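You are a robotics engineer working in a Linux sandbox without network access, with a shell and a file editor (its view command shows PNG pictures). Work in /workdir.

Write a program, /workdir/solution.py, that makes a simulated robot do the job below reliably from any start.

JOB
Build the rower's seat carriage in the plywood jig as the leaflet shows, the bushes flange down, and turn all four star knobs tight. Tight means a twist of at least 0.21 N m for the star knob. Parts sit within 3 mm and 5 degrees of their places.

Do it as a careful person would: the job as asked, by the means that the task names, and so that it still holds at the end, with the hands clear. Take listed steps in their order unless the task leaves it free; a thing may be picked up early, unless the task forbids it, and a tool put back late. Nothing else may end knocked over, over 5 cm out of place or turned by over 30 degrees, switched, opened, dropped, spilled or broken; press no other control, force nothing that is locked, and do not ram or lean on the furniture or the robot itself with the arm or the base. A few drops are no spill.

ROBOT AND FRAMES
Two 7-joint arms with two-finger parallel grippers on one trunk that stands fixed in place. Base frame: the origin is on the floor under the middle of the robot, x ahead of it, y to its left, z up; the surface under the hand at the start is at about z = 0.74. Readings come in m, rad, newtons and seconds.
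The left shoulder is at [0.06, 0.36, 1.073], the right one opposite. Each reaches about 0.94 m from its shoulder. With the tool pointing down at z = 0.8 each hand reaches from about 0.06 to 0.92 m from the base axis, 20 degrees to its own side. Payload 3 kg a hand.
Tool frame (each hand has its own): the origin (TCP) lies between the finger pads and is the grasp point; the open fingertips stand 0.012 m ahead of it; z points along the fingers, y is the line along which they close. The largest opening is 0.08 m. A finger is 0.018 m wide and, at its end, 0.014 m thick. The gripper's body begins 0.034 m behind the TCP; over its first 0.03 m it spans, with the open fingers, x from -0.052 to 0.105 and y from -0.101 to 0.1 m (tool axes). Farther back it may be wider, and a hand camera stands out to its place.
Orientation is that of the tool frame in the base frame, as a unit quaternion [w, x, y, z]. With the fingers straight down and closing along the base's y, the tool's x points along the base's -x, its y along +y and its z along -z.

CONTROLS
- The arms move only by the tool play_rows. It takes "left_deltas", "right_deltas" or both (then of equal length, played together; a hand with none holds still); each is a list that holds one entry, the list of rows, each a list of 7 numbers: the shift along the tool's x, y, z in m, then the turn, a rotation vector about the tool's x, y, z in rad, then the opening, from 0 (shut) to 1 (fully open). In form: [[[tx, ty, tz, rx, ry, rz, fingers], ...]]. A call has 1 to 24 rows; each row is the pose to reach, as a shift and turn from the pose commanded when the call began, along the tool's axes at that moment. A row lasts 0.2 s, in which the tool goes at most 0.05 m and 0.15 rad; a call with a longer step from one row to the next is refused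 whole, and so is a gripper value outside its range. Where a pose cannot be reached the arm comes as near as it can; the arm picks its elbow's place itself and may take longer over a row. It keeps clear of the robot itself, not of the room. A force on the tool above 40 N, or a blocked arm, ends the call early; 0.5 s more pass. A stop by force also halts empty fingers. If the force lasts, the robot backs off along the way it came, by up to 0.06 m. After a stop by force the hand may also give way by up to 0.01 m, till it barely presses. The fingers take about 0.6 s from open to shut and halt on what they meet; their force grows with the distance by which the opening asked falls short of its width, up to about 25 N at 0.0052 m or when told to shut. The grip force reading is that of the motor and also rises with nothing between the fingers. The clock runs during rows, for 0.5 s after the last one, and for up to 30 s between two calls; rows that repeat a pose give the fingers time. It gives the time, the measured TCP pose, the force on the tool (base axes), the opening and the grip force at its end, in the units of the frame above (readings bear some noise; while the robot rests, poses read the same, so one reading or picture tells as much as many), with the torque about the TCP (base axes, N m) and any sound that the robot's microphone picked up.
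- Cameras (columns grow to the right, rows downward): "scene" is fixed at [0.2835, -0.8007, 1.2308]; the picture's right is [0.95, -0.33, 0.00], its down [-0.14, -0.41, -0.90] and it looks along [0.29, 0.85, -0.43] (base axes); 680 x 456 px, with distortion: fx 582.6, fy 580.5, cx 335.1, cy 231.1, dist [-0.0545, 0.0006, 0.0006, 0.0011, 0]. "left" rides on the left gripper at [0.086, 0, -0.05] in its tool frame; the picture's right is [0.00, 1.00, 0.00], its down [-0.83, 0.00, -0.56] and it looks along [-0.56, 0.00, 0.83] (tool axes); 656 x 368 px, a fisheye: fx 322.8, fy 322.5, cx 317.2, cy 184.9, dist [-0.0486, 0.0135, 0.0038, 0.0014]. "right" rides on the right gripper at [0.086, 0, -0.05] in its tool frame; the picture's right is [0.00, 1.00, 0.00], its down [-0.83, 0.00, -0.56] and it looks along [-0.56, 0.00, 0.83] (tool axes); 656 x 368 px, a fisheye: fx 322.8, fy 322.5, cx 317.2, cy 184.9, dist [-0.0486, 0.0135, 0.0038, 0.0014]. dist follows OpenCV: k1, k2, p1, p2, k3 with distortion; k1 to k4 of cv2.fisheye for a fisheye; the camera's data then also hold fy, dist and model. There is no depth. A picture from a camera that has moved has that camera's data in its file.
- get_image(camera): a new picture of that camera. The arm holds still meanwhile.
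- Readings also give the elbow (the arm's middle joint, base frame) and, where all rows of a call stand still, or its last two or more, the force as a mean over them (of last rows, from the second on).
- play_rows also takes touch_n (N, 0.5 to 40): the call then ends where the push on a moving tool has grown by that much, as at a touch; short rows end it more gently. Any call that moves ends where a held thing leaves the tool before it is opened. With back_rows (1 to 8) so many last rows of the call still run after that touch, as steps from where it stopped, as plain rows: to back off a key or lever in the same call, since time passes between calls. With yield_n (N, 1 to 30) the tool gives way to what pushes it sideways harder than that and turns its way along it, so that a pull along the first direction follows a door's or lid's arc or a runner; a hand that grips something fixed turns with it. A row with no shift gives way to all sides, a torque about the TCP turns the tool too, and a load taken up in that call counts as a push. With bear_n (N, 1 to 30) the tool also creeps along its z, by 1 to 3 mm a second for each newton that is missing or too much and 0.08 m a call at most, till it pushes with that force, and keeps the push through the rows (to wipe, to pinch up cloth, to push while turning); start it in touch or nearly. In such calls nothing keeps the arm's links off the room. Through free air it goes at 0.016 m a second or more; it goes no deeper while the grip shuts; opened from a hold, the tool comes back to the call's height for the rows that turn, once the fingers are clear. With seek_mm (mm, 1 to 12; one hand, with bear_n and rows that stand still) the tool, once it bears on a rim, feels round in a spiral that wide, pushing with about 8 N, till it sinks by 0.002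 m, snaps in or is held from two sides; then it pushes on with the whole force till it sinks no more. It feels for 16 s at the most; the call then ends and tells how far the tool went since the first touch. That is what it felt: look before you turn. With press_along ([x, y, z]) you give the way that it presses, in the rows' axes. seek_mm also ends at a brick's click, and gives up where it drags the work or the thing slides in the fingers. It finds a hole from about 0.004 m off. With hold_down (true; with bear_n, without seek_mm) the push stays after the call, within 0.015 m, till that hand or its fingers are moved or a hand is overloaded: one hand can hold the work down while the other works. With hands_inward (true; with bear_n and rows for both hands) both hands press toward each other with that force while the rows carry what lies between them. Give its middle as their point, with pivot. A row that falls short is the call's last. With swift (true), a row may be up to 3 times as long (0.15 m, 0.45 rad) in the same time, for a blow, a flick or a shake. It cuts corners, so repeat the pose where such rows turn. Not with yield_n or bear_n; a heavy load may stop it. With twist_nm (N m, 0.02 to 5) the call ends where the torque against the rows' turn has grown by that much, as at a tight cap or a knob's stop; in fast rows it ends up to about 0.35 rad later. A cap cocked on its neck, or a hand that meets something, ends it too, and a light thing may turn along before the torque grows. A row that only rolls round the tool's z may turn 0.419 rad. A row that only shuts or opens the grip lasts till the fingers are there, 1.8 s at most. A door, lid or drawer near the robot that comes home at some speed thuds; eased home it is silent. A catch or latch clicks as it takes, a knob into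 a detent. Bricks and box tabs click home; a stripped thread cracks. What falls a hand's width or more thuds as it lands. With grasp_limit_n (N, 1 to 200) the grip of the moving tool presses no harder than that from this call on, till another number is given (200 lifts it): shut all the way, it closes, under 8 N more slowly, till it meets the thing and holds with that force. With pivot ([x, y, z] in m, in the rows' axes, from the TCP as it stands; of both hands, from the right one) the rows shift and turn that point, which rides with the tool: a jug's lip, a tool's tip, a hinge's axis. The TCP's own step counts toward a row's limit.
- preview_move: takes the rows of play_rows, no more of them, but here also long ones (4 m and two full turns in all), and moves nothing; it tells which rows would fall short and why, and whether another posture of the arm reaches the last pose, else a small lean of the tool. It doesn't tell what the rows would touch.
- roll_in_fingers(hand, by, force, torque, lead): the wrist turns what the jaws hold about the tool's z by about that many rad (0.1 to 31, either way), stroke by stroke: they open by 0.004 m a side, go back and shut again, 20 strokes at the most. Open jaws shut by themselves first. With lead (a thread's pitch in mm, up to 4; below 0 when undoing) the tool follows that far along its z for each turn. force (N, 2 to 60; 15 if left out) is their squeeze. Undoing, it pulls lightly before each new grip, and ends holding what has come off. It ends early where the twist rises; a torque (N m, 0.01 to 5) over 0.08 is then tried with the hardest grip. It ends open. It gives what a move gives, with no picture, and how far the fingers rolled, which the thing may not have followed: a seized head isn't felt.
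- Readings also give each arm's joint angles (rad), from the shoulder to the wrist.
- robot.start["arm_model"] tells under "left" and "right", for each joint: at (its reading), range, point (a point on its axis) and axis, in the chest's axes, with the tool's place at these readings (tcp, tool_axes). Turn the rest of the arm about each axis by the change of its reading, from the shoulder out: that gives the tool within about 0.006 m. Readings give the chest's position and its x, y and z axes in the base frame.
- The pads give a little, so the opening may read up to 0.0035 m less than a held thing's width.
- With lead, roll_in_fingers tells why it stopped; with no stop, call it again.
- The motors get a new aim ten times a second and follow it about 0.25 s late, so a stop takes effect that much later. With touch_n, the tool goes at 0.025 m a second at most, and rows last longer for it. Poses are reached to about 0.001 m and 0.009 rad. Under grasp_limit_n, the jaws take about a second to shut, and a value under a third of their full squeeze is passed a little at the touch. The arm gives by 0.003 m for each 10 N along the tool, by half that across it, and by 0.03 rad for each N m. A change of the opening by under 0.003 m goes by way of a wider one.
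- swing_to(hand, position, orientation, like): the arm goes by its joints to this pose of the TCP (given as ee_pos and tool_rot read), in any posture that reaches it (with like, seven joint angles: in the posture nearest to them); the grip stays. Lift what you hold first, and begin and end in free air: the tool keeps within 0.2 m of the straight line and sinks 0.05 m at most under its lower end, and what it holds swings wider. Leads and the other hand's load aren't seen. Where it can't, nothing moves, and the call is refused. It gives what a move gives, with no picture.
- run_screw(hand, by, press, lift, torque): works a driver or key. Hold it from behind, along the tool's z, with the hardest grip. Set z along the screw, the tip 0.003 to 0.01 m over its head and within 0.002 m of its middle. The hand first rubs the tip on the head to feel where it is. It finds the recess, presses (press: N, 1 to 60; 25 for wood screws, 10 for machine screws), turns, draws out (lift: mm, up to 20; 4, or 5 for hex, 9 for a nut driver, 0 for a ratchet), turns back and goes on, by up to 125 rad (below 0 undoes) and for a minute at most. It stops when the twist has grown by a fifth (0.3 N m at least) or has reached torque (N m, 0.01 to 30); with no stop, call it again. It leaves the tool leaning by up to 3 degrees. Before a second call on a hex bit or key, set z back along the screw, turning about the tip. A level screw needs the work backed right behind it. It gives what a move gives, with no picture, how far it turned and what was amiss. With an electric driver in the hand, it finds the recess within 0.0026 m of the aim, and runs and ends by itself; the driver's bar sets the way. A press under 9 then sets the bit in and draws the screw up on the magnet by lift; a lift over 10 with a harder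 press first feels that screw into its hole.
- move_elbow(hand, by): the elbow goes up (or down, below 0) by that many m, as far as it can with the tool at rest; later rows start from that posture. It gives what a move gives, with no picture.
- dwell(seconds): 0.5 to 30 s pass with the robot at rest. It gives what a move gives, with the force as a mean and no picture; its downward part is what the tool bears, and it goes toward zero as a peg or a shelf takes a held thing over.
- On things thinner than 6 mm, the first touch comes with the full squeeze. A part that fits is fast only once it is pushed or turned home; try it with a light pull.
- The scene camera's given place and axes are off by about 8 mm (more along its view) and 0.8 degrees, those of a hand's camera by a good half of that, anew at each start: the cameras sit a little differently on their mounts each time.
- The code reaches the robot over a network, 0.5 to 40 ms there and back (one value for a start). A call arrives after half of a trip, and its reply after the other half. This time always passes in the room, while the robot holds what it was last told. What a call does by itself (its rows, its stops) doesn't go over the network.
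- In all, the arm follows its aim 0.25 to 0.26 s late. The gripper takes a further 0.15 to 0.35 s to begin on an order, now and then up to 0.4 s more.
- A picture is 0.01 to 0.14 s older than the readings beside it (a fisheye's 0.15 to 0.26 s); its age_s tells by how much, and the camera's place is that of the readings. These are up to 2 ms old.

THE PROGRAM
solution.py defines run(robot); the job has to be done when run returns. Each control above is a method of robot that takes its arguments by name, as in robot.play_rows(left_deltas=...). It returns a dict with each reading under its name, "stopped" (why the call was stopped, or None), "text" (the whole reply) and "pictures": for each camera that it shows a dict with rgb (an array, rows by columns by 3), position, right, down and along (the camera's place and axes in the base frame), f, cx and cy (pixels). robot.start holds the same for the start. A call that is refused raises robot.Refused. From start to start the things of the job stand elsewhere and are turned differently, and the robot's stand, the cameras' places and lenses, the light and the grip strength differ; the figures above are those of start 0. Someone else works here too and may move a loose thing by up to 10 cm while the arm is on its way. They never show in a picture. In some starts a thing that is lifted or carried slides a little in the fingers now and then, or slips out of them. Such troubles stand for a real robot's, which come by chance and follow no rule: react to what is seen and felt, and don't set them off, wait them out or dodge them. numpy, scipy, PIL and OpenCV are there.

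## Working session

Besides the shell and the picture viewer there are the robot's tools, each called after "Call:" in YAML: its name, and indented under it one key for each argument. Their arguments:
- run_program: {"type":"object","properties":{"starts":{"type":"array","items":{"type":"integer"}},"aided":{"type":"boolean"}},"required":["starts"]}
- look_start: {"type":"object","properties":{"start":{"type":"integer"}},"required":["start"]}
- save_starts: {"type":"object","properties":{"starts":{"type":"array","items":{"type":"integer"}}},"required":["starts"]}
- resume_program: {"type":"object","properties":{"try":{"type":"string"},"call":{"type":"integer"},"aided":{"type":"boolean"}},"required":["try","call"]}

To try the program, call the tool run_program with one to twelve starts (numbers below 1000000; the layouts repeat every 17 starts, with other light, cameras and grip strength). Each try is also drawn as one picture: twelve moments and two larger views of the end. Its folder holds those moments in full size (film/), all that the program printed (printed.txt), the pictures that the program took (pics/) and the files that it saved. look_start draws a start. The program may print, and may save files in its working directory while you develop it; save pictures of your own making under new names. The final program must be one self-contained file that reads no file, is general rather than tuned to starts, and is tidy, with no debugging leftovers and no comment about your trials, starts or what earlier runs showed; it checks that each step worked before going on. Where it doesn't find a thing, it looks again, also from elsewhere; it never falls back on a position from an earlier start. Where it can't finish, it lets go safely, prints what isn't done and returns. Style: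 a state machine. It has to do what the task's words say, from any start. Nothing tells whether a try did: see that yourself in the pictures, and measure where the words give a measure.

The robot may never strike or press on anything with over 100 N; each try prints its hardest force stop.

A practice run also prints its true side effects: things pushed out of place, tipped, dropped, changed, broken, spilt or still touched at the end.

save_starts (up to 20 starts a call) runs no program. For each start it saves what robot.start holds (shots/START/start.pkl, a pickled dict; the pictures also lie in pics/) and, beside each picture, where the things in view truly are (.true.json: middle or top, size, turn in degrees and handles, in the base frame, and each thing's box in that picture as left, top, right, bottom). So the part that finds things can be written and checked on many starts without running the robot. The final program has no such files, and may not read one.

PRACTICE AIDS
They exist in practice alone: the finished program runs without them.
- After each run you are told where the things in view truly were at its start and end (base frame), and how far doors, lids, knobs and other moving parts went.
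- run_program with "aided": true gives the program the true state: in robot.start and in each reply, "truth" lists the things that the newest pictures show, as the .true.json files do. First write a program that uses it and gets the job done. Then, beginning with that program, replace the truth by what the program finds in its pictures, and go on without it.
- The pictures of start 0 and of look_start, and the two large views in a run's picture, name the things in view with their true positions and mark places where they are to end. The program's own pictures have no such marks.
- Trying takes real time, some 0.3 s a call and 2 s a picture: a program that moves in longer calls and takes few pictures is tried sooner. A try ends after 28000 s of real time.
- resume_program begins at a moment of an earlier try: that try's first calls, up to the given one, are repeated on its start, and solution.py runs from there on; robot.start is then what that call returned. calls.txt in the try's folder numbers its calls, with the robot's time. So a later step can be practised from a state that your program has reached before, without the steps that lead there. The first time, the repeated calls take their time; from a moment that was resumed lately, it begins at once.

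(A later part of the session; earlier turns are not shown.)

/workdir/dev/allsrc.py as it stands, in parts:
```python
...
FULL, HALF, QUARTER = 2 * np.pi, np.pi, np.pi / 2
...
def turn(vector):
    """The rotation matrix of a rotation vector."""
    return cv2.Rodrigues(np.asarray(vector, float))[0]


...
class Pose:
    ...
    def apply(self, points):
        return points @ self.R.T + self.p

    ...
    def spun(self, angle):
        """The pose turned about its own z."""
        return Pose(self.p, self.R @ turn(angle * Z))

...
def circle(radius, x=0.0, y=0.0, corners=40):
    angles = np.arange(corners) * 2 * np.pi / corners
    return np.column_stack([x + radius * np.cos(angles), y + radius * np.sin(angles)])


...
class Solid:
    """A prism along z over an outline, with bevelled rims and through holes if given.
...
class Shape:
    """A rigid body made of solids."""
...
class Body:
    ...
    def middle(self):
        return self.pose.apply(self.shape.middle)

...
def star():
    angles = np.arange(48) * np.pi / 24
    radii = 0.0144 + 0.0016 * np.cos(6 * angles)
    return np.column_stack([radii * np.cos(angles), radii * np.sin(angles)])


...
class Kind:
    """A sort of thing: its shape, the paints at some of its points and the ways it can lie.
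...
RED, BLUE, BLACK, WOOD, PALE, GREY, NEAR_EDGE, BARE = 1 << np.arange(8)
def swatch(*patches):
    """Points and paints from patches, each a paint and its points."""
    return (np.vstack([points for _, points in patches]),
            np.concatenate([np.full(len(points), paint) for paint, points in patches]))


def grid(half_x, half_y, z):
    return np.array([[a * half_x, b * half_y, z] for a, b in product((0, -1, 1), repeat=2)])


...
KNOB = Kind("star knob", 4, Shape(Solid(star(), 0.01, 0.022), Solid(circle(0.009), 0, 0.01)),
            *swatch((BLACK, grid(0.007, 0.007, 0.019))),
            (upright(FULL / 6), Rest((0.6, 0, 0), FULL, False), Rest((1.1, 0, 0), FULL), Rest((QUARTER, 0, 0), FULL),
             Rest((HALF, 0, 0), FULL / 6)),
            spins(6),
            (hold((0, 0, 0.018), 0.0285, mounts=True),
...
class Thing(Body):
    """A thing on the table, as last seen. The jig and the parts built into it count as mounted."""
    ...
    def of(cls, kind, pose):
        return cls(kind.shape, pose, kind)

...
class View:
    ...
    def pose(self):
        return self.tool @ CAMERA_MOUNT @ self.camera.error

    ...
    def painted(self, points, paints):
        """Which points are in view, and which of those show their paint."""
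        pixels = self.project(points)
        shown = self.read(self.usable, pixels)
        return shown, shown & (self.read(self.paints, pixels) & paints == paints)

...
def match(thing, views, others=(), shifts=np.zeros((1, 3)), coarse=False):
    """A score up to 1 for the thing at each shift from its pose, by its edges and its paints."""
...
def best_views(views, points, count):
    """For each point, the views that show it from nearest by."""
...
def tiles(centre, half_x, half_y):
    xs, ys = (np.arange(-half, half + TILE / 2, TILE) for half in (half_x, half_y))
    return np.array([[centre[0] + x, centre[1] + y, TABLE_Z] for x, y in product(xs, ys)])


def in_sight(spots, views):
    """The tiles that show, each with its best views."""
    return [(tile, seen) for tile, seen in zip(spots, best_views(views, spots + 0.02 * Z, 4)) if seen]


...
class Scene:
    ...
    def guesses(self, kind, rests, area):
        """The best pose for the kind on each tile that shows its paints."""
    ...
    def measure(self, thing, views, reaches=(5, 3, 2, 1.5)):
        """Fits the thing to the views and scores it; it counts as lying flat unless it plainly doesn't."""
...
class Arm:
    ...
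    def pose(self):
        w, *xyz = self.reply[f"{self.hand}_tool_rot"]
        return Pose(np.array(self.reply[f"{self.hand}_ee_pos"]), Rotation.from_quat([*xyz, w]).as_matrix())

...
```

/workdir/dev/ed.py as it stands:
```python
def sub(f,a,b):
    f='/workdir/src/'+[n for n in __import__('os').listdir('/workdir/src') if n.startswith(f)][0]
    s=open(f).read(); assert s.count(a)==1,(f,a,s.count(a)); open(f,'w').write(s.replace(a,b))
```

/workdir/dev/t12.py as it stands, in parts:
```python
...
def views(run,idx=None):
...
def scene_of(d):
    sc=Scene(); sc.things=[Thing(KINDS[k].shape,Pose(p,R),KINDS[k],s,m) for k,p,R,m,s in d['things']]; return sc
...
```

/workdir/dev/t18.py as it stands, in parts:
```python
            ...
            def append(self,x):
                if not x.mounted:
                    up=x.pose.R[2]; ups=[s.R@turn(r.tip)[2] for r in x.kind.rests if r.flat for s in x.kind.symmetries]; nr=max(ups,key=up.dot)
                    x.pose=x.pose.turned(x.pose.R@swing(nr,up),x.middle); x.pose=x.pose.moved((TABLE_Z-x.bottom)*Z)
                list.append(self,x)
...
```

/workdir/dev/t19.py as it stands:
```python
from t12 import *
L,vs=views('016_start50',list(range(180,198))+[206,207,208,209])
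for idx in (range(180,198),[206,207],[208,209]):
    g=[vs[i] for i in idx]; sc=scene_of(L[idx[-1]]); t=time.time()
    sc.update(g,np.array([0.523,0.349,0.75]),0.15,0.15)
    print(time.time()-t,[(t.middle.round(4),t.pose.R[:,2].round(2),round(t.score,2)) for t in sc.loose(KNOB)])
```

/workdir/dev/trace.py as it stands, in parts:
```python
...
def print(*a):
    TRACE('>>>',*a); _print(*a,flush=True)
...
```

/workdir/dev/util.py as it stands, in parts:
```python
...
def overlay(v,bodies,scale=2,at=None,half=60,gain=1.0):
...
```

Call:
run_program:
  starts: [59,60,61,62,63,64,65,66,67,68,69,70]
  aided: false

```text
start 59: the program ran to its end; ended at 1698 s after 744 calls; force stops 0; side effects: none; picture: runs/019_start59/film.png
truly, at the start (base frame, m): flanged bush middle [0.593, 0.465, 0.766], turned -153.0 degrees; large roller middle [0.575, 0.201, 0.764], turned 119.0 degrees; flanged bush middle [0.77, 0.593, 0.766], turned -156.0 degrees; large roller middle [0.719, -0.088, 0.764], turned 88.0 degrees; flanged bush middle [0.841, 0.098, 0.766], turned -172.0 degrees; small roller middle [0.459, -0.102, 0.764], turned 25.0 degrees; flanged bush middle [0.68, 0.251, 0.766], turned 157.0 degrees; small roller middle [0.683, -0.227, 0.764], turned 135.0 degrees; seat block middle [0.56, 0.333, 0.766], turned 136.0 degrees; cover plate middle [0.733, -0.391, 0.751], turned 177.0 degrees; star knob middle [0.68, 0.56, 0.751], turned 127.0 degrees; star knob middle [0.91, 0.504, 0.751], turned 124.0 degrees; star knob middle [0.817, -0.056, 0.751], turned 159.0 degrees; star knob middle [0.653, 0.35, 0.751], turned 38.0 degrees; plate rest middle [0.795, -0.18, 0.746], turned -90.0 degrees; peg board middle [0.77, 0.395, 0.752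], turned -90.0 degrees
truly, at the end (base frame, m): flanged bush middle [0.67, 0.148, 0.788], turned 169.0 degrees; large roller middle [0.735, 0.175, 0.788], turned 79.0 degrees; large roller middle [0.734, 0.025, 0.788], turned 98.0 degrees; small roller middle [0.669, 0.052, 0.788], turned 60.0 degrees; small roller middle [0.67, 0.148, 0.788], turned 159.0 degrees; seat block middle [0.75, 0.099, 0.788], turned 90.0 degrees; cover plate middle [0.707, 0.1, 0.825], turned -91.0 degrees; star knob middle [0.734, 0.025, 0.829], turned -160.0 degrees; star knob middle [0.669, 0.052, 0.829], turned 94.0 degrees; star knob middle [0.735, 0.175, 0.829], turned -28.0 degrees; star knob middle [0.669, 0.148, 0.829], turned 116.0 degrees
The seat carriage is built.
end 1608 1697.6 troubles 0

start 60: the program ran to its end; ended at 1602 s after 724 calls; force stops 0; side effects: none; picture: runs/019_start60/film.png
truly, at the start (base frame, m): flanged bush middle [0.575, 0.282, 0.766], turned 33.0 degrees; large roller middle [0.493, -0.31, 0.764], turned 162.0 degrees; flanged bush middle [0.48, 0.26, 0.766], turned -70.0 degrees; large roller middle [0.742, -0.12, 0.764], turned 169.0 degrees; flanged bush middle [0.502, 0.198, 0.766], turned 33.0 degrees; small roller middle [0.608, -0.177, 0.764], turned 68.0 degrees; flanged bush middle [0.549, 0.154, 0.766], turned 129.0 degrees; small roller middle [0.437, -0.391, 0.764], turned -58.0 degrees; seat block middle [0.568, 0.356, 0.766], turned -72.0 degrees; cover plate middle [0.813, -0.375, 0.759], turned -31.0 degrees; star knob middle [0.772, 0.43, 0.751], turned 49.0 degrees; star knob middle [0.774, 0.184, 0.751], turned 149.0 degrees; star knob middle [0.57, 0.212, 0.751], turned 56.0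 degrees; star knob middle [0.741, 0.075, 0.751], turned 151.0 degrees; peg board middle [0.67, 0.295, 0.752], turned -90.0 degrees; axle plate middle [0.607, 0.0, 0.789], turned -90.0 degrees
truly, at the end (base frame, m): large roller middle [0.634, -0.075, 0.788], turned -175.0 degrees; small roller middle [0.569, -0.048, 0.788], turned 68.0 degrees; small roller middle [0.569, 0.048, 0.788], turned -28.0 degrees; cover plate middle [0.606, 0.0, 0.825], turned -90.0 degrees; star knob middle [0.569, -0.048, 0.829], turned 157.0 degrees; star knob middle [0.569, 0.048, 0.829], turned -109.0 degrees; star knob middle [0.635, -0.075, 0.829], turned 136.0 degrees; star knob middle [0.635, 0.075, 0.829], turned 31.0 degrees; peg board middle [0.67, 0.295, 0.752], turned -90.0 degrees
In grasp: the fingers shut to 0.000 m, not on the star knob.
The seat carriage is built.
end 1675 1601.6 troubles 1

start 61: the program ran to its end; ended at 1917 s after 979 calls; force stops 0; side effects: none; picture: runs/019_start61/film.png
truly, at the start (base frame, m): flanged bush middle [0.78, 0.197, 0.766], turned 44.0 degrees; large roller middle [0.832, -0.381, 0.764], turned -56.0 degrees; flanged bush middle [0.733, 0.282, 0.775], turned -175.0 degrees; large roller middle [0.794, -0.113, 0.764], turned 134.0 degrees; flanged bush middle [0.535, 0.246, 0.766], turned -165.0 degrees; small roller middle [0.78, -0.256, 0.764], turned 119.0 degrees; flanged bush middle [0.825, 0.319, 0.766], turned 28.0 degrees; small roller middle [0.487, -0.032, 0.764], turned -38.0 degrees; seat block middle [0.531, 0.178, 0.766], turned -42.0 degrees; cover plate middle [0.679, -0.221, 0.763], turned -88.0 degrees; star knob middle [0.875, 0.373, 0.751], turned -3.0 degrees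; star knob middle [0.714, 0.524, 0.751], turned -48.0 degrees; star knob middle [0.79, 0.077, 0.751], turned -13.0 degrees; star knob middle [0.49, 0.416, 0.751], turned -93.0 degrees; axle plate middle [0.657, 0.05, 0.789], turned -90.0 degrees; peg board middle [0.72, 0.345, 0.752], turned -90.0 degrees
truly, at the end (base frame, m): large roller middle [0.685, 0.125, 0.788], turned -16.0 degrees; large roller middle [0.685, -0.025, 0.788], turned 159.0 degrees; small roller middle [0.619, 0.099, 0.788], turned 136.0 degrees; small roller middle [0.618, 0.002, 0.788], turned 6.0 degrees; seat block middle [0.7, 0.05, 0.788], turned -90.0 degrees; cover plate middle [0.657, 0.05, 0.825], turned -90.0 degrees; star knob middle [0.619, 0.002, 0.829], turned 100.0 degrees; star knob middle [0.685, -0.025, 0.829], turned 10.0 degrees; star knob middle [0.684, 0.125, 0.829], turned -90.0 degrees; star knob middle [0.619, 0.098, 0.829], turned -23.0 degrees
In grasp: the bush left the fingers.
In carry: the seat block left the fingers.
In carry: the seat block left the fingers.
The seat carriage is built.
end 1782 1917.0 troubles 3

start 62: the program ran to its end; ended at 1976 s after 1039 calls; force stops 0; side effects: none; picture: runs/019_start62/film.png
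truly, at the start (base frame, m): flanged bush middle [0.582, 0.16, 0.766], turned -146.0 degrees; large roller middle [0.442, -0.492, 0.764], turned -77.0 degrees; flanged bush middle [0.818, 0.289, 0.766], turned -32.0 degrees; large roller middle [0.756, -0.011, 0.764], turned 97.0 degrees; flanged bush middle [0.448, 0.085, 0.766], turned -120.0 degrees; small roller middle [0.673, -0.418, 0.764], turned 69.0 degrees; flanged bush middle [0.734, 0.072, 0.766], turned 32.0 degrees; small roller middle [0.541, -0.34, 0.764], turned -177.0 degrees; seat block middle [0.432, 0.205, 0.766], turned -104.0 degrees; cover plate middle [0.685, -0.245, 0.759], turned 173.0 degrees; star knob middle [0.507, 0.235, 0.751], turned -9.0 degrees; star knob middle [0.691, 0.284, 0.76], turned -169.0 degrees; star knob middle [0.776, 0.197, 0.751], turned 138.0 degrees; star knob middle [0.495, -0.04, 0.751], turned -108.0 degrees; plate rest middle [0.693, -0.319, 0.746], turned -100.0 degrees; peg board middle [0.67, 0.295, 0.752], turned -90.0 degrees
truly, at the end (base frame, m): large roller middle [0.634, -0.074, 0.788], turned 121.0 degrees; small roller middle [0.569, -0.048, 0.788], turned 99.0 degrees; small roller middle [0.569, 0.048, 0.788], turned -144.0 degrees; cover plate middle [0.608, 0.001, 0.825], turned -90.0 degrees; star knob middle [0.635, 0.076, 0.829], turned 94.0 degrees; star knob middle [0.569, 0.049, 0.829], turned -42.0 degrees; star knob middle [0.569, -0.047, 0.829], turned 171.0 degrees; star knob middle [0.635, -0.074, 0.829], turned 93.0 degrees; peg board middle [0.67, 0.295, 0.752], turned -90.0 degrees; plate rest middle [0.693, -0.319, 0.746], turned -100.0 degrees
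In carry: the bush left the fingers.
In carry: the small roller left the fingers.
In grasp: the star knob left the fingers.
The seat carriage is built.
end 1792 1976.5 troubles 3

start 63: the program ran to its end; ended at 1633 s after 731 calls; force stops 0; side effects: none; picture: runs/019_start63/film.png
truly, at the start (base frame, m): flanged bush middle [0.72, 0.22, 0.766], turned -170.0 degrees; large roller middle [0.389, -0.084, 0.764], turned 166.0 degrees; flanged bush middle [0.573, 0.411, 0.766], turned -34.0 degrees; large roller middle [0.696, -0.077, 0.764], turned -141.0 degrees; flanged bush middle [0.836, 0.515, 0.766], turned -15.0 degrees; small roller middle [0.458, -0.276, 0.764], turned 26.0 degrees; flanged bush middle [0.722, 0.11, 0.766], turned -30.0 degrees; small roller middle [0.587, -0.38, 0.764], turned -85.0 degrees; seat block middle [0.497, 0.407, 0.766], turned 117.0 degrees; cover plate middle [0.755, -0.255, 0.761], turned 56.0 degrees; star knob middle [0.779, 0.455, 0.751], turned 7.0 degrees; star knob middle [0.685, 0.562, 0.751], turned 98.0 degrees; star knob middle [0.727, 0.163, 0.751], turned 111.0 degrees; star knob middle [0.734, -0.011, 0.751], turned 8.0 degrees; plate rest middle [0.744, -0.188, 0.746], turned -110.0 degrees; axle plate middle [0.607, 0.1, 0.789], turned -90.0 degrees
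truly, at the end (base frame, m): large roller middle [0.634, 0.025, 0.788], turned -106.0 degrees; small roller middle [0.569, 0.052, 0.788], turned 66.0 degrees; small roller middle [0.569, 0.148, 0.788], turned -56.0 degrees; cover plate middle [0.606, 0.099, 0.825], turned -90.0 degrees; star knob middle [0.568, 0.148, 0.829], turned 147.0 degrees; star knob middle [0.569, 0.052, 0.829], turned -116.0 degrees; star knob middle [0.634, 0.175, 0.829], turned -146.0 degrees; star knob middle [0.635, 0.025, 0.829], turned 38.0 degrees; peg board middle [0.67, 0.395, 0.752], turned -90.0 degrees
The seat carriage is built.
end 1641 1633.2 troubles 0

start 64: the program ran to its end; ended at 1547 s after 685 calls; force stops 0; side effects: none; picture: runs/019_start64/film.png
truly, at the start (base frame, m): flanged bush middle [0.742, 0.167, 0.766], turned -144.0 degrees; large roller middle [0.745, 0.037, 0.764], turned -128.0 degrees; flanged bush middle [0.591, 0.344, 0.766], turned -15.0 degrees; large roller middle [0.451, -0.365, 0.764], turned 174.0 degrees; flanged bush middle [0.456, 0.231, 0.766], turned -13.0 degrees; small roller middle [0.407, -0.218, 0.764], turned 34.0 degrees; flanged bush middle [0.75, 0.228, 0.766], turned -97.0 degrees; small roller middle [0.523, -0.311, 0.764], turned 172.0 degrees; seat block middle [0.549, 0.324, 0.766], turned -88.0 degrees; cover plate middle [0.784, -0.26, 0.759], turned -9.0 degrees; star knob middle [0.793, 0.433, 0.751], turned 4.0 degrees; star knob middle [0.444, 0.366, 0.751], turned 52.0 degrees; star knob middle [0.695, 0.399, 0.76], turned -155.0 degrees; star knob middle [0.432, 0.096, 0.751], turned -141.0 degrees; axle plate middle [0.607, 0.1, 0.789], turned -90.0 degrees; peg board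 middle [0.684, 0.399, 0.752], turned -90.0 degrees
truly, at the end (base frame, m): large roller middle [0.634, 0.025, 0.788], turned -166.0 degrees; small roller middle [0.569, 0.051, 0.788], turned 67.0 degrees; small roller middle [0.569, 0.149, 0.788], turned -159.0 degrees; cover plate middle [0.606, 0.1, 0.825], turned -90.0 degrees; star knob middle [0.569, 0.052, 0.829], turned 97.0 degrees; star knob middle [0.634, 0.025, 0.829], turned 130.0 degrees; star knob middle [0.569, 0.148, 0.829], turned -179.0 degrees; star knob middle [0.635, 0.175, 0.829], turned -70.0 degrees; peg board middle [0.684, 0.399, 0.752], turned -90.0 degrees
The seat carriage is built.
end 1501 1547.4 troubles 0

start 65: the program ran to its end; ended at 1516 s after 679 calls; force stops 0; side effects: none; picture: runs/019_start65/film.png
truly, at the start (base frame, m): flanged bush middle [0.439, 0.226, 0.766], turned -78.0 degrees; large roller middle [0.481, -0.187, 0.764], turned 17.0 degrees; flanged bush middle [0.826, 0.225, 0.766], turned -100.0 degrees; large roller middle [0.421, -0.461, 0.764], turned 173.0 degrees; flanged bush middle [0.397, 0.054, 0.766], turned -167.0 degrees; small roller middle [0.739, -0.144, 0.764], turned 166.0 degrees; flanged bush middle [0.659, 0.223, 0.775], turned -171.0 degrees; small roller middle [0.706, -0.264, 0.764], turned -104.0 degrees; seat block middle [0.427, -0.077, 0.766], turned 87.0 degrees; cover plate middle [0.815, -0.45, 0.761], turned 169.0 degrees; star knob middle [0.514, 0.198, 0.751], turned -88.0 degrees; star knob middle [0.439, 0.0, 0.751], turned -179.0 degrees; star knob middle [0.702, 0.364, 0.751], turned -100.0 degrees; star knob middle [0.735, -0.037, 0.751], turned -125.0 degrees; peg board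 middle [0.664, 0.178, 0.752], turned -93.0 degrees; axle plate middle [0.607, -0.1, 0.789], turned -90.0 degrees
truly, at the end (base frame, m): large roller middle [0.635, -0.175, 0.788], turned 48.0 degrees; small roller middle [0.569, -0.149, 0.788], turned -143.0 degrees; small roller middle [0.569, -0.052, 0.788], turned -69.0 degrees; cover plate middle [0.607, -0.1, 0.825], turned -90.0 degrees; star knob middle [0.569, -0.052, 0.829], turned 29.0 degrees; star knob middle [0.635, -0.025, 0.829], turned -85.0 degrees; star knob middle [0.569, -0.148, 0.829], turned -67.0 degrees; star knob middle [0.635, -0.175, 0.829], turned -120.0 degrees
The seat carriage is built.
end 1597 1515.7 troubles 0

start 66: the program ran to its end; ended at 1758 s after 868 calls; force stops 0; side effects: none; picture: runs/019_start66/film.png
truly, at the start (base frame, m): flanged bush middle [0.486, 0.329, 0.766], turned 144.0 degrees; large roller middle [0.456, -0.217, 0.764], turned 158.0 degrees; flanged bush middle [0.739, 0.474, 0.766], turned 96.0 degrees; large roller middle [0.477, -0.365, 0.764], turned 17.0 degrees; flanged bush middle [0.664, 0.31, 0.775], turned -20.0 degrees; small roller middle [0.763, -0.357, 0.764], turned 6.0 degrees; flanged bush middle [0.645, 0.192, 0.775], turned -133.0 degrees; small roller middle [0.439, -0.031, 0.764], turned -11.0 degrees; seat block middle [0.491, 0.063, 0.766], turned -64.0 degrees; cover plate middle [0.657, -0.277, 0.763], turned -96.0 degrees; star knob middle [0.913, 0.266, 0.751], turned -130.0 degrees; star knob middle [0.654, 0.239, 0.76], turned -4.0 degrees; star knob middle [0.78, 0.291, 0.751], turned -72.0 degrees; star knob middle [0.475, 0.383, 0.751], turned -8.0 degrees; axle plate middle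 [0.607, 0.0, 0.789], turned -90.0 degrees; peg board middle [0.67, 0.285, 0.752], turned -92.0 degrees
truly, at the end (base frame, m): large roller middle [0.635, -0.075, 0.788], turned -161.0 degrees; small roller middle [0.569, 0.049, 0.788], turned 32.0 degrees; small roller middle [0.568, -0.048, 0.788], turned 15.0 degrees; cover plate middle [0.607, 0.0, 0.825], turned -90.0 degrees; star knob middle [0.569, -0.048, 0.829], turned -134.0 degrees; star knob middle [0.635, 0.075, 0.829], turned 91.0 degrees; star knob middle [0.569, 0.048, 0.829], turned 7.0 degrees; star knob middle [0.635, -0.075, 0.829], turned 48.0 degrees; plate rest middle [0.658, -0.277, 0.746], turned -96.0 degrees; peg board middle [0.67, 0.285, 0.752], turned -92.0 degrees
In grasp: the fingers shut to 0.000 m, not on the large roller.
In carry: the seat block left the fingers.
The seat carriage is built.
end 1662 1758.2 troubles 2

start 67: the program ran to its end; ended at 1815 s after 875 calls; force stops 0; side effects: none; picture: runs/019_start67/film.png
truly, at the start (base frame, m): flanged bush middle [0.886, 0.205, 0.766], turned -15.0 degrees; large roller middle [0.803, 0.03, 0.764], turned -166.0 degrees; flanged bush middle [0.665, 0.413, 0.748], turned -2.0 degrees; large roller middle [0.644, -0.363, 0.764], turned 27.0 degrees; flanged bush middle [0.682, 0.424, 0.766], turned -119.0 degrees; small roller middle [0.578, -0.227, 0.764], turned 10.0 degrees; flanged bush middle [0.567, 0.358, 0.766], turned -128.0 degrees; small roller middle [0.567, -0.344, 0.764], turned -31.0 degrees; seat block middle [0.472, 0.12, 0.766], turned -87.0 degrees; cover plate middle [0.796, -0.132, 0.757], turned -90.0 degrees; star knob middle [0.575, 0.22, 0.751], turned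 20.0 degrees; star knob middle [0.548, 0.149, 0.751], turned -124.0 degrees; star knob middle [0.826, 0.266, 0.751], turned 54.0 degrees; star knob middle [0.461, -0.075, 0.751], turned -13.0 degrees; axle plate middle [0.657, -0.05, 0.789], turned -90.0 degrees; peg board middle [0.72, 0.245, 0.752], turned -90.0 degrees
truly, at the end (base frame, m): large roller middle [0.685, -0.125, 0.788], turned 60.0 degrees; small roller middle [0.618, -0.097, 0.788], turned 43.0 degrees; small roller middle [0.618, -0.002, 0.788], turned -9.0 degrees; cover plate middle [0.657, -0.049, 0.825], turned -90.0 degrees; star knob middle [0.619, -0.002, 0.829], turned 93.0 degrees; star knob middle [0.685, 0.025, 0.829], turned -85.0 degrees; star knob middle [0.619, -0.098, 0.829], turned 157.0 degrees; star knob middle [0.685, -0.125, 0.829], turned 157.0 degrees
In approach: the left arm has no clear way to [0.664 0.449 0.814].
In set_down: the bush left the fingers.
The seat carriage is built.
end 1925 1815.0 troubles 2

start 68: the program ran to its end; ended at 1572 s after 669 calls; force stops 0; side effects: none; picture: runs/019_start68/film.png
truly, at the start (base frame, m): flanged bush middle [0.817, 0.136, 0.766], turned -84.0 degrees; large roller middle [0.721, -0.138, 0.764], turned -103.0 degrees; flanged bush middle [0.823, 0.236, 0.766], turned -45.0 degrees; large roller middle [0.697, -0.37, 0.764], turned -116.0 degrees; flanged bush middle [0.622, 0.321, 0.766], turned -81.0 degrees; small roller middle [0.507, -0.319, 0.764], turned 84.0 degrees; flanged bush middle [0.454, 0.038, 0.766], turned -142.0 degrees; small roller middle [0.625, -0.282, 0.764], turned 167.0 degrees; seat block middle [0.457, 0.194, 0.766], turned 17.0 degrees; cover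 plate middle [0.542, -0.161, 0.751], turned -8.0 degrees; star knob middle [0.672, 0.222, 0.76], turned 9.0 degrees; star knob middle [0.887, 0.383, 0.751], turned -174.0 degrees; star knob middle [0.672, 0.539, 0.751], turned 143.0 degrees; star knob middle [0.506, 0.336, 0.751], turned -163.0 degrees; peg board middle [0.72, 0.345, 0.752], turned -90.0 degrees; plate rest middle [0.745, -0.23, 0.746], turned -90.0 degrees
truly, at the end (base frame, m): flanged bush middle [0.619, 0.097, 0.788], turned -110.0 degrees; large roller middle [0.685, -0.025, 0.788], turned -67.0 degrees; large roller middle [0.685, 0.125, 0.788], turned -97.0 degrees; small roller middle [0.619, 0.098, 0.788], turned 112.0 degrees; small roller middle [0.62, 0.002, 0.788], turned -168.0 degrees; seat block middle [0.7, 0.05, 0.788], turned -90.0 degrees; cover plate middle [0.657, 0.05, 0.825], turned -90.0 degrees; star knob middle [0.684, 0.125, 0.829], turned -147.0 degrees; star knob middle [0.619, 0.001, 0.829], turned -24.0 degrees; star knob middle [0.685, -0.025, 0.829], turned -164.0 degrees; star knob middle [0.619, 0.097, 0.829], turned -108.0 degrees
The seat carriage is built.
end 1498 1571.6 troubles 0

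start 69: the program ran to its end; ended at 1698 s after 886 calls; force stops 0; side effects: none; picture: runs/019_start69/film.png
truly, at the start (base frame, m): flanged bush middle [0.653, 0.473, 0.775], turned -17.0 degrees; large roller middle [0.459, -0.21, 0.764], turned -127.0 degrees; flanged bush middle [0.706, 0.231, 0.766], turned 95.0 degrees; large roller middle [0.777, 0.044, 0.764], turned -3.0 degrees; flanged bush middle [0.734, 0.169, 0.766], turned 94.0 degrees; small roller middle [0.388, 0.044, 0.764], turned -177.0 degrees; flanged bush middle [0.536, 0.6, 0.766], turned -65.0 degrees; small roller middle [0.415, -0.017, 0.764], turned -21.0 degrees; seat block middle [0.489, 0.306, 0.766], turned 89.0 degrees; cover plate middle [0.703, -0.219, 0.763], turned -62.0 degrees; star knob middle [0.612, 0.348, 0.76], turned -71.0 degrees; star knob middle [0.482, 0.407, 0.751], turned -32.0 degrees; star knob middle [0.562, 0.522, 0.751], turned 105.0 degrees; star knob middle [0.777, 0.269, 0.751], turned 17.0 degrees; axle plate middle [0.607, 0.1, 0.789], turned -90.0 degrees; leaflet middle [0.919, 0.1, 0.873], turned -90.0 degrees
truly, at the end (base frame, m): large roller middle [0.635, 0.025, 0.788], turned -89.0 degrees; large roller middle [0.635, 0.174, 0.788], turned -27.0 degrees; small roller middle [0.569, 0.148, 0.788], turned 153.0 degrees; small roller middle [0.568, 0.051, 0.788], turned 20.0 degrees; seat block middle [0.651, 0.1, 0.788], turned -91.0 degrees; cover plate middle [0.607, 0.099, 0.825], turned -90.0 degrees; star knob middle [0.569, 0.148, 0.829], turned 1.0 degrees; star knob middle [0.52, 0.258, 0.751], turned 51.0 degrees; star knob middle [0.635, 0.025, 0.829], turned -155.0 degrees; star knob middle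 [0.635, 0.175, 0.829], turned 92.0 degrees; peg board middle [0.67, 0.395, 0.752], turned -90.0 degrees
In carry: the star knob left the fingers.
No star knob can be picked as things stand.
No star knob can be picked as things stand.
No star knob can be picked as things stand.
No star knob can be picked as things stand.
Not done: star knob.
end 1659 1698.5 troubles 1

start 70: the program ran to its end; ended at 1691 s after 739 calls; force stops 0; side effects: none; picture: runs/019_start70/film.png
truly, at the start (base frame, m): flanged bush middle [0.717, 0.266, 0.775], turned -42.0 degrees; large roller middle [0.72, -0.462, 0.764], turned 86.0 degrees; flanged bush middle [0.777, 0.082, 0.766], turned -139.0 degrees; large roller middle [0.502, -0.122, 0.764], turned 12.0 degrees; flanged bush middle [0.816, 0.416, 0.766], turned 151.0 degrees; small roller middle [0.589, -0.236, 0.764], turned 75.0 degrees; flanged bush middle [0.719, 0.473, 0.766], turned 8.0 degrees; small roller middle [0.505, -0.218, 0.764], turned -140.0 degrees; seat block middle [0.583, 0.267, 0.766], turned -75.0 degrees; cover plate middle [0.888, -0.34, 0.76], turned 80.0 degrees; star knob middle [0.701, 0.182, 0.76], turned -12.0 degrees; star knob middle [0.791, -0.008, 0.751], turned -128.0 degrees; star knob middle [0.807, 0.24, 0.751], turned -134.0 degrees; star knob middle [0.805, 0.173, 0.751], turned 10.0 degrees; axle plate middle [0.657, 0.0, 0.789], turned -90.0 degrees; plate rest middle [0.842, -0.273, 0.746], turned -96.0 degrees
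truly, at the end (base frame, m): large roller middle [0.686, -0.075, 0.788], turned 53.0 degrees; small roller middle [0.618, -0.047, 0.788], turned 105.0 degrees; small roller middle [0.619, 0.049, 0.788], turned -108.0 degrees; cover plate middle [0.657, 0.0, 0.825], turned -90.0 degrees; star knob middle [0.685, 0.075, 0.829], turned -150.0 degrees; star knob middle [0.684, -0.075, 0.829], turned 112.0 degrees; star knob middle [0.619, -0.047, 0.829], turned -37.0 degrees; star knob middle [0.619, 0.049, 0.829], turned 131.0 degrees
The seat carriage is built.
end 1634 1691.0 troubles 0
```

```bash
cd /workdir; tail -32 runs/019_start69/trace.txt | cut -c1-330; echo; grep -n -B6 -A14 ">>> In" runs/019_start67/trace.txt | cut -c1-260
```

```text
[1472 v120 c746]   now 0.106 [-0.229 -0.517 -0.192  2.759 -0.206  1.134 -0.269] [0.334 0.499 0.99 ] 1.48e+03
[1473 v120 c747] off [-3.  -1.6 -2.9] {}
[1476 v121 c751] off [-0.8 -0.3 -4.3] {}
[1488 v127 c769] off [ 0.1  1.1 -4.5] {}
[1490 v128 c772] off [-1.6  0.5 -4.7] {}
[1492 v129 c774] follow jig [ 0.09  -0.772  0.   ] 0.935 [0.714] [0.721]
[1493 v129 c774] slot star knob [0.016 0.022 0.413] 0.0266
[1519 v129 c774] survey 18 (leaflet [0.922 0.1   0.873] 0.79) missing ['star knob']
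[1519 v129 c774] >>> No star knob can be picked as things stand.
[1529 v130 c778] off [-4.6  1.3 -1.4] {}
[1531 v131 c781] off [-2.4 -0.8 -5.5] {}
[1534 v132 c784] off [-2.   0.6 -4. ] {}
[1561 v145 c824] off [-3.8 -1.3 -3. ] {}
[1563 v146 c827] off [-3.5 -1.8 -1.7] {}
[1565 v147 c829] follow jig [-1.183 -0.365  0.   ] 1.86 [0.674] [0.682]
[1566 v147 c829] slot star knob [0.1 0.  4.4] 0.0149
[1587 v147 c829] survey 18 (leaflet [0.922 0.1   0.873] 0.79) missing ['star knob']
[1587 v147 c829] >>> No star knob can be picked as things stand.
[1598 v149 c836] off [-3.6 -1.3 -2.4] {}
[1604 v152 c845] off [-3.3  2.9 -0.7] {}
[1606 v153 c848] off [-5.1  1.1 -0. ] {}
[1610 v155 c854] off [-4.4 -2.8 -2. ] {}
[1616 v157 c861] off [-3.3 -0.9 -3.4] {}
[1618 v158 c864] off [ 0.1 -1.8 -5.2] {}
[1620 v159 c867] off [-2.4 -0.7 -3.7] {}
[1629 v163 c879] off [-0.6 -2.2 -4. ] {}
[1633 v165 c884] follow jig [0.292 0.395 0.   ] 0.561 [0.686] [0.736]
[1633 v165 c884] slot star knob [ 0.  -0.1  3.8] 0.0185
[1653 v165 c884] survey 18 (leaflet [0.922 0.098 0.873] 0.774) missing ['star knob']
[1653 v165 c884] >>> No star knob can be picked as things stand.
[1659 v165 c886] >>> Not done: star knob.
[1659 v165 c886] >>> end 1659 1.7e+03 troubles 1

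33-[ 721 v55 c249] load [-0.    -0.    -1.059] 0.783
34-[ 726 v55 c254] felt [ 0.6 -0.5 53.5]
35-[ 731 v55 c255] sought [ 0.375 -0.303  0.342] True
36-[ 735 v56 c260] inspect bush [ 0.009 -0.09   0.615] 0.679
37-[ 740 v57 c263] staging left [0.664 0.449 0.814]
38-[ 742 v57 c265] swung None [ 0.3 -0.1  0.2] [-0.004  0.    -0.002] [-0.04   0.091  0.096  2.204 -0.007  0.846  0.059] [ 0.055  0.09  -0.     2.207 -0.     0.844  0.055]
39:[ 744 v57 c265] >>> In approach: the left arm has no clear way to [0.664 0.449 0.814].
40-[ 787 v75 c322] follow jig [-0.031 -0.336  0.   ] 0.478 [0.69] [0.682]
41-[ 787 v75 c322] slot bush [ 0.113 -0.159  2.389] 0.213
42-[ 791 v75 c322] survey 18 (leaflet [ 0.974 -0.067  0.872] 0.746) (cover plate [ 0.797 -0.132  0.756] 0.817) (bush [0.665 0.413 0.749] 0.509) missing []
43-[ 797 v77 c329] approach bush [0.665 0.413 0.749] 0.547 0.691 0.71
44-[ 802 v77 c339] grasp left (-1.57 [0.051 0.    0.   ]) margin 0.012 False [ 0.171 -0.    -0.035] 0.0123
45-[ 805 v78 c342] load [-0.     0.    -0.768] 0.522
46-[ 805 v78 c342] set down bush [ 0.509 -0.009  0.754] (-0.785 [0.036 0.036 0.   ])
47:[ 807 v78 c343] >>> In set_down: the bush left the fingers.
48-[ 828 v86 c371] off [1.5 3.8 0.8] {}
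49-[ 850 v96 c401] follow jig [ 0.061 -0.245 -0.   ] 0.358 [0.675] [0.673]
50-[ 850 v96 c401] slot bush [ 0.  -0.   3.7] 0.19
51-[ 922 v96 c401] survey 18 (leaflet [ 0.974 -0.067  0.872] 0.743) (cover plate [ 0.797 -0.132  0.756] 0.857) (bush [0.622 0.229 0.749] 0.482) missing []
52-[ 935 v98 c408] approach bush [0.623 0.229 0.749] 0.532 0.633 0.688
53-[ 940 v98 c421] grasp left (-1.23 [-0.322 -0.113  0.   ]) margin 0.002 False [ 0.154 -0.    -0.291] 0.0123
54-[ 943 v99 c424] load [-0.    -0.    -0.646] 0.21
55-[ 943 v99 c424] set down bush [0.469 0.28  0.79 ] (2.22e-16 [-0.     1.309  0.   ])
56-[ 948 v99 c426] touched [ 0.788 -1.    -0.056]
57-[ 957 v102 c437] approach bush [0.459 0.279 0.766] 0.655 0.645 0.665
58-[ 967 v102 c453] grasp left (-0.125 [0. 0. 0.]) margin 0.012 False [ 0.167 -0.    -0.301] 0.0131
59-[ 974 v103 c460] load [-0.     0.    -0.137] 0.815
60-[ 982 v103 c468] felt [-0.015  0.381 -0.558]
61-[ 985 v104 c473] inspect bush [ 0.052  0.016 -1.323] 0.71
```

View /workdir/runs/019_start69/film.png

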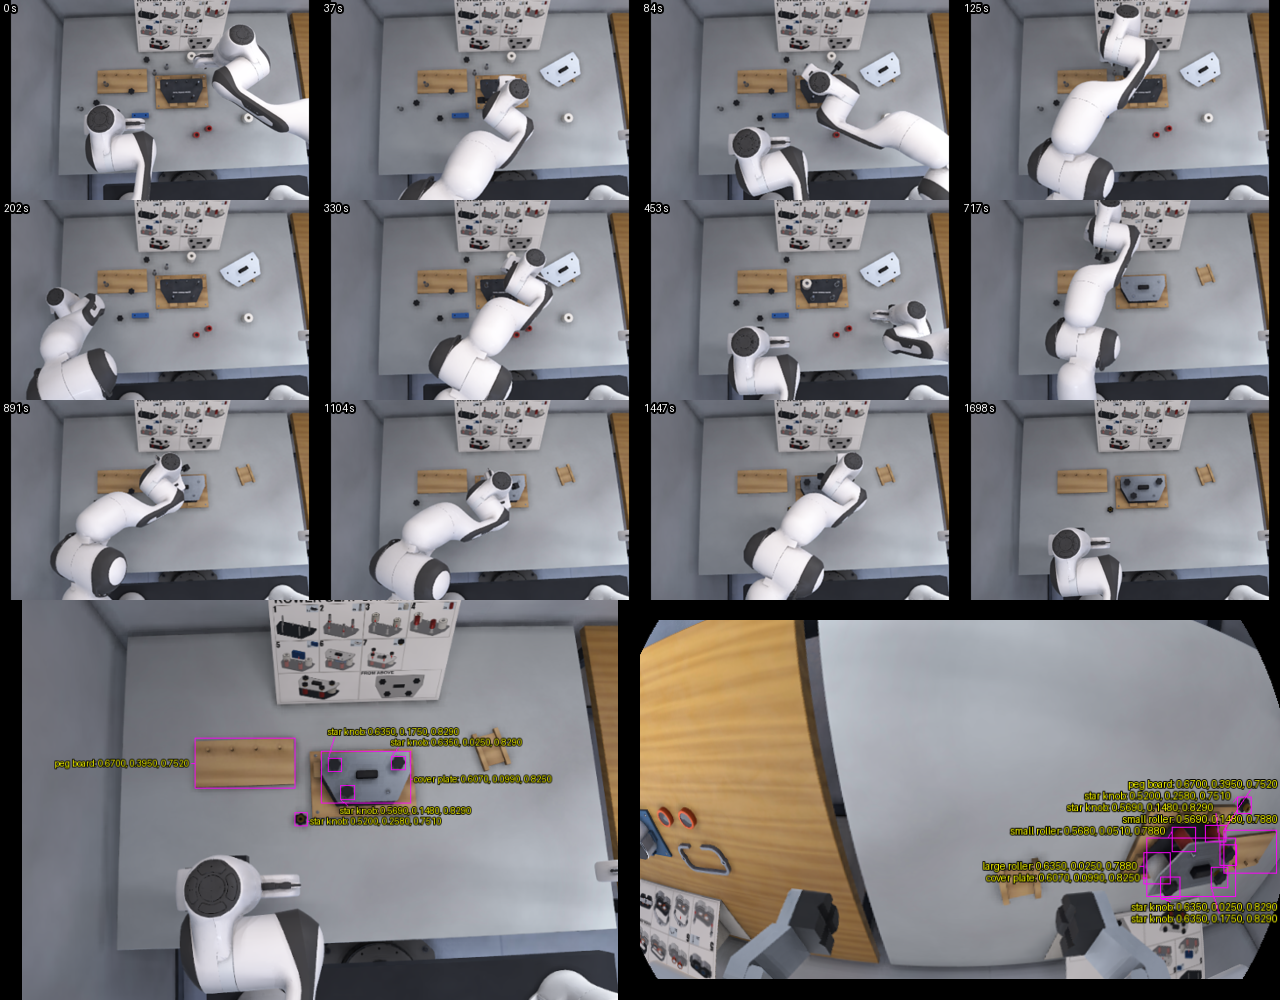

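```bash
cd /workdir/dev; grep -n "survey\|>>>" ../runs/019_start69/trace.txt | cut -c1-200; cat > t20.py <<'EOF'
from t12 import *
a=111
L,vs=views('019_start69',range(a,a+18)); g=[vs[i] for i in range(a,a+18)]
at=np.array([0.52,0.258,0.751]); bv=best_views(g,at[None],6)[0]
sc=scene_of(L[a+17]); area=in_sight(tiles(at,0.03,0.03),g)
best=None
for rest in KNOB.rests:
    for t in sorted(sc.guesses(KNOB,[rest],area),key=lambda t:-t.score)[:2]:
        s=t.score; sc.measure(t,g,(4,3,2,1.5)); print('  ',rest.tip,round(s,2),t.middle.round(4),t.pose.R[:,2].round(2),round(t.score,3))
t=Thing.of(KNOB,Pose(at+0.011*Z,turn(HALF*X)))
r=[]
for yaw in np.arange(0,1.05,0.15):
    k=Thing.of(KNOB,t.pose.spun(yaw)); sc.measure(k,g); r.append(k)
k=max(r,key=lambda k:k.score); print(k.middle,k.pose.R[:,2],k.score)
for v in bv: print(v.painted(k.pose.apply(KNOB.swatch),KNOB.paints)[1]*1, match(k,[v]))
cv2.imwrite('m.png',np.vstack([np.hstack([overlay(v,[],4,at,25,1.5) for v in bv]),np.hstack([overlay(v,[k],4,at,25,1.5) for v in bv])]))
EOF
python3 t20.py
```

```text
20:[ 427 v39 c129] survey 18 (leaflet [0.922 0.099 0.873] 0.686) missing ['plate rest']
111:[1204 v89 c618] >>> In carry: the star knob left the fingers.
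125:[1278 v107 c676] survey 18 (leaflet [0.921 0.1   0.873] 0.766) missing ['star knob']
140:[1452 v111 c716] >>> No star knob can be picked as things stand.
156:[1519 v129 c774] survey 18 (leaflet [0.922 0.1   0.873] 0.79) missing ['star knob']
157:[1519 v129 c774] >>> No star knob can be picked as things stand.
165:[1587 v147 c829] survey 18 (leaflet [0.922 0.1   0.873] 0.79) missing ['star knob']
166:[1587 v147 c829] >>> No star knob can be picked as things stand.
177:[1653 v165 c884] survey 18 (leaflet [0.922 0.098 0.873] 0.774) missing ['star knob']
178:[1653 v165 c884] >>> No star knob can be picked as things stand.
179:[1659 v165 c886] >>> Not done: star knob.
180:[1659 v165 c886] >>> end 1659 1.7e+03 troubles 1
   (1.5707963267948966, 0, 0) 0.39 [0.5176 0.2565 0.7543] [-0.93 -0.36  0.  ] 0.292
   (1.5707963267948966, 0, 0) 0.26 [0.5103 0.2563 0.7543] [-0.97  0.25  0.  ] 0.168
[0.5196 0.2578 0.751 ] [ 0. -0. -1.] 0.5590020737604724
[0 1 0 1 1 1 0 0 0] [0.5577]
[0 0 1 0 0 1 0 0 1] [0.4693]
[0 1 1 1 1 1 0 0 0] [0.5865]
[0 0 1 1 1 1 0 0 1] [0.5917]
[0 1 0 1 1 1 0 1 0] [0.5352]
[0 0 1 1 0 1 1 0 1] [0.6136]
```

View /workdir/dev/m.png

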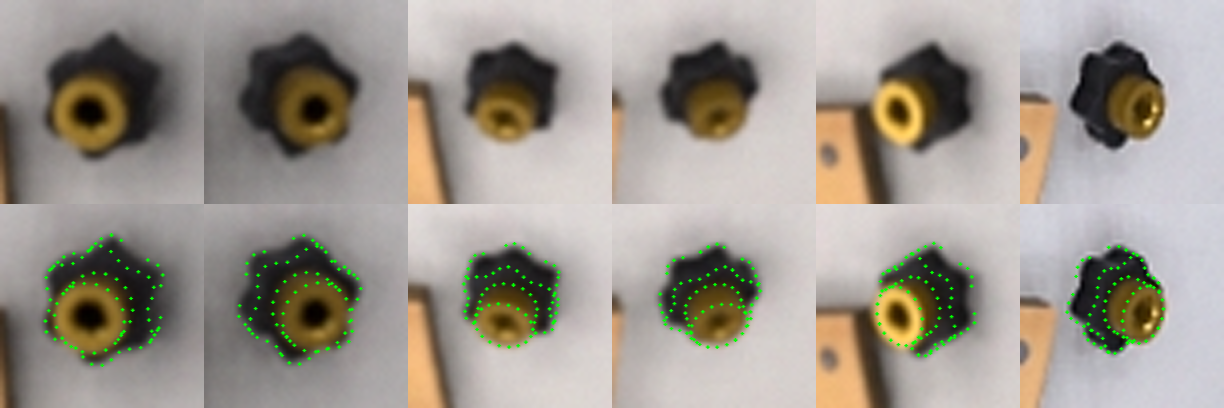

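```bash
cd /workdir/dev; grep -n "BARE" ../src/*.py; python3 - <<'EOF'
from ed import sub
sub('m2','''RED, BLUE, BLACK, WOOD, PALE, GREY, NEAR_EDGE, BARE = 1 << np.arange(8)''','''RED, BLUE, BLACK, WOOD, PALE, GREY, NEAR_EDGE, BLACK_OR_BRASS = 1 << np.arange(8)''')
sub('m2','''KNOB = Kind("star knob", 4, Shape(Solid(star(), 0.01, 0.022), Solid(circle(0.009), 0, 0.01)),
            *swatch((BLACK, grid(0.007, 0.007, 0.019))),''','''KNOB = Kind("star knob", 4,
            Shape(Solid(star(), 0.01, 0.022), Solid(circle(0.009), 0, 0.01, holes=[circle(0.004)])),
            *swatch((BLACK_OR_BRASS, grid(0.007, 0.007, 0.019))),''')
sub('m3','''        near_edge = cv2.dilate((np.abs(self.grain) > 0.5).astype(np.uint8), np.ones((17, 17), np.uint8)) > 0
        grey = pale & ~wood
        return (RED * is_red + BLUE * is_blue + BLACK * black + WOOD * wood + PALE * pale + GREY * grey
                + NEAR_EDGE * near_edge + BARE * (grey & ~near_edge)).astype(np.uint8)
''','''        brass = (red > 1.3 * blue) & ~is_red & near(black)
        return (RED * is_red + BLUE * is_blue + BLACK * black + WOOD * wood + PALE * pale + GREY * (pale & ~wood)
                + NEAR_EDGE * near(np.abs(self.grain) > 0.5) + BLACK_OR_BRASS * (black | brass)).astype(np.uint8)
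''')
sub('m3','''class Camera:''','''def near(mask):
    """The pixels at or near those of a mask."""
    return cv2.dilate(mask.astype(np.uint8), np.ones((17, 17), np.uint8)) > 0


class Camera:''')
EOF
grep -n "near\b" ../src/*.py | cut -c1-150; python3 t20.py; python3 t19.py
```

```text
../src/m2_things.py:113:RED, BLUE, BLACK, WOOD, PALE, GREY, NEAR_EDGE, BARE = 1 << np.arange(8)
../src/m3_vision.py:107:                + NEAR_EDGE * near_edge + BARE * (grey & ~near_edge)).astype(np.uint8)
../src/m3_vision.py:7:def near(mask):
../src/m3_vision.py:8:    """The pixels at or near those of a mask."""
../src/m3_vision.py:109:        brass = (red > 1.3 * blue) & ~is_red & near(black)
../src/m3_vision.py:111:                + NEAR_EDGE * near(np.abs(self.grain) > 0.5) + BLACK_OR_BRASS * (black | brass)).astype(np.uint8)
../src/m3_vision.py:126:            near = np.flatnonzero(offset @ offset - (rays @ offset) ** 2 < (body.shape.radius + 0.002) ** 2)
../src/m3_vision.py:127:            if len(near):
../src/m3_vision.py:128:                hidden[near] |= body.shape.hides(body.pose.local(points[near]), body.pose.local(eye), 0.0005)
../src/m5_arm.py:207:        """Takes out the error with which the joints came to rest near the goal."""
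../src/m6_plan.py:248:    def free_spots(self, near, without):
../src/m6_plan.py:253:        cost = (np.linalg.norm(spots[:, :2] - (0.52, 0), axis=1) + 0.4 * np.linalg.norm(spots - near, axis=1)
../src/m6_plan.py:257:            if all(np.linalg.norm(spot - other) > 0.06 for other in [near * (1, 1, 0) + TABLE_Z * Z, *chosen]):
   (0, 0, 0) 0.51 [0.5197 0.2571 0.743 ] [-0.08  0.08  0.99] 0.714
   (0.6, 0, 0) 0.46 [0.5149 0.2586 0.7501] [ 0.09 -0.54  0.84] 0.433
   (0.6, 0, 0) 0.17 [0.529  0.2202 0.765 ] [-0.35 -0.22  0.91] 0.091
   (1.1, 0, 0) 0.48 [0.521  0.2592 0.7485] [-0.76 -0.46  0.45] 0.486
   (1.1, 0, 0) 0.22 [0.5183 0.2159 0.7532] [ 0.87 -0.2   0.45] 0.191
   (1.5707963267948966, 0, 0) 0.44 [0.5176 0.257  0.7543] [-0.93 -0.37  0.  ] 0.334
   (1.5707963267948966, 0, 0) 0.28 [0.5104 0.2578 0.7543] [-1.   -0.04  0.  ] 0.155
   (3.141592653589793, 0, 0) 0.71 [0.5195 0.2578 0.751 ] [ 0.  0. -1.] 0.69
   (3.141592653589793, 0, 0) 0.17 [0.5261 0.2147 0.7632] [ 0.  0. -1.] 0.119
[0.5194 0.2578 0.751 ] [ 0. -0. -1.] 0.7004670278567394
[1 1 1 1 1 1 1 1 1] [0.7781]
[1 1 1 1 1 1 1 1 1] [0.7739]
[1 1 1 1 1 1 1 1 1] [0.6694]
[1 1 1 1 1 1 1 1 1] [0.6414]
[1 1 1 1 1 1 1 1 1] [0.6521]
[1 1 1 1 1 1 1 1 1] [0.6878]
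3.310450792312622 [(array([0.8248, 0.2659, 0.751 ]), array([ 0., -0.,  1.]), np.float64(0.74)), (array([0.518, 0.238, 0.751]), array([ 0., -0.,  1.]), np.float64(0.77)), (array([0.5227, 0.3459, 0.7532]), array([-0.22,  0.86,  0.45]), np.float64(0.62))]
1.1725690364837646 [(array([0.5233, 0.3462, 0.7532]), array([-0.22,  0.86,  0.45]), np.float64(0.79))]
1.7270233631134033 [(array([0.5228, 0.3467, 0.7529]), array([-0.2 ,  0.81,  0.55]), np.float64(0.76))]
```

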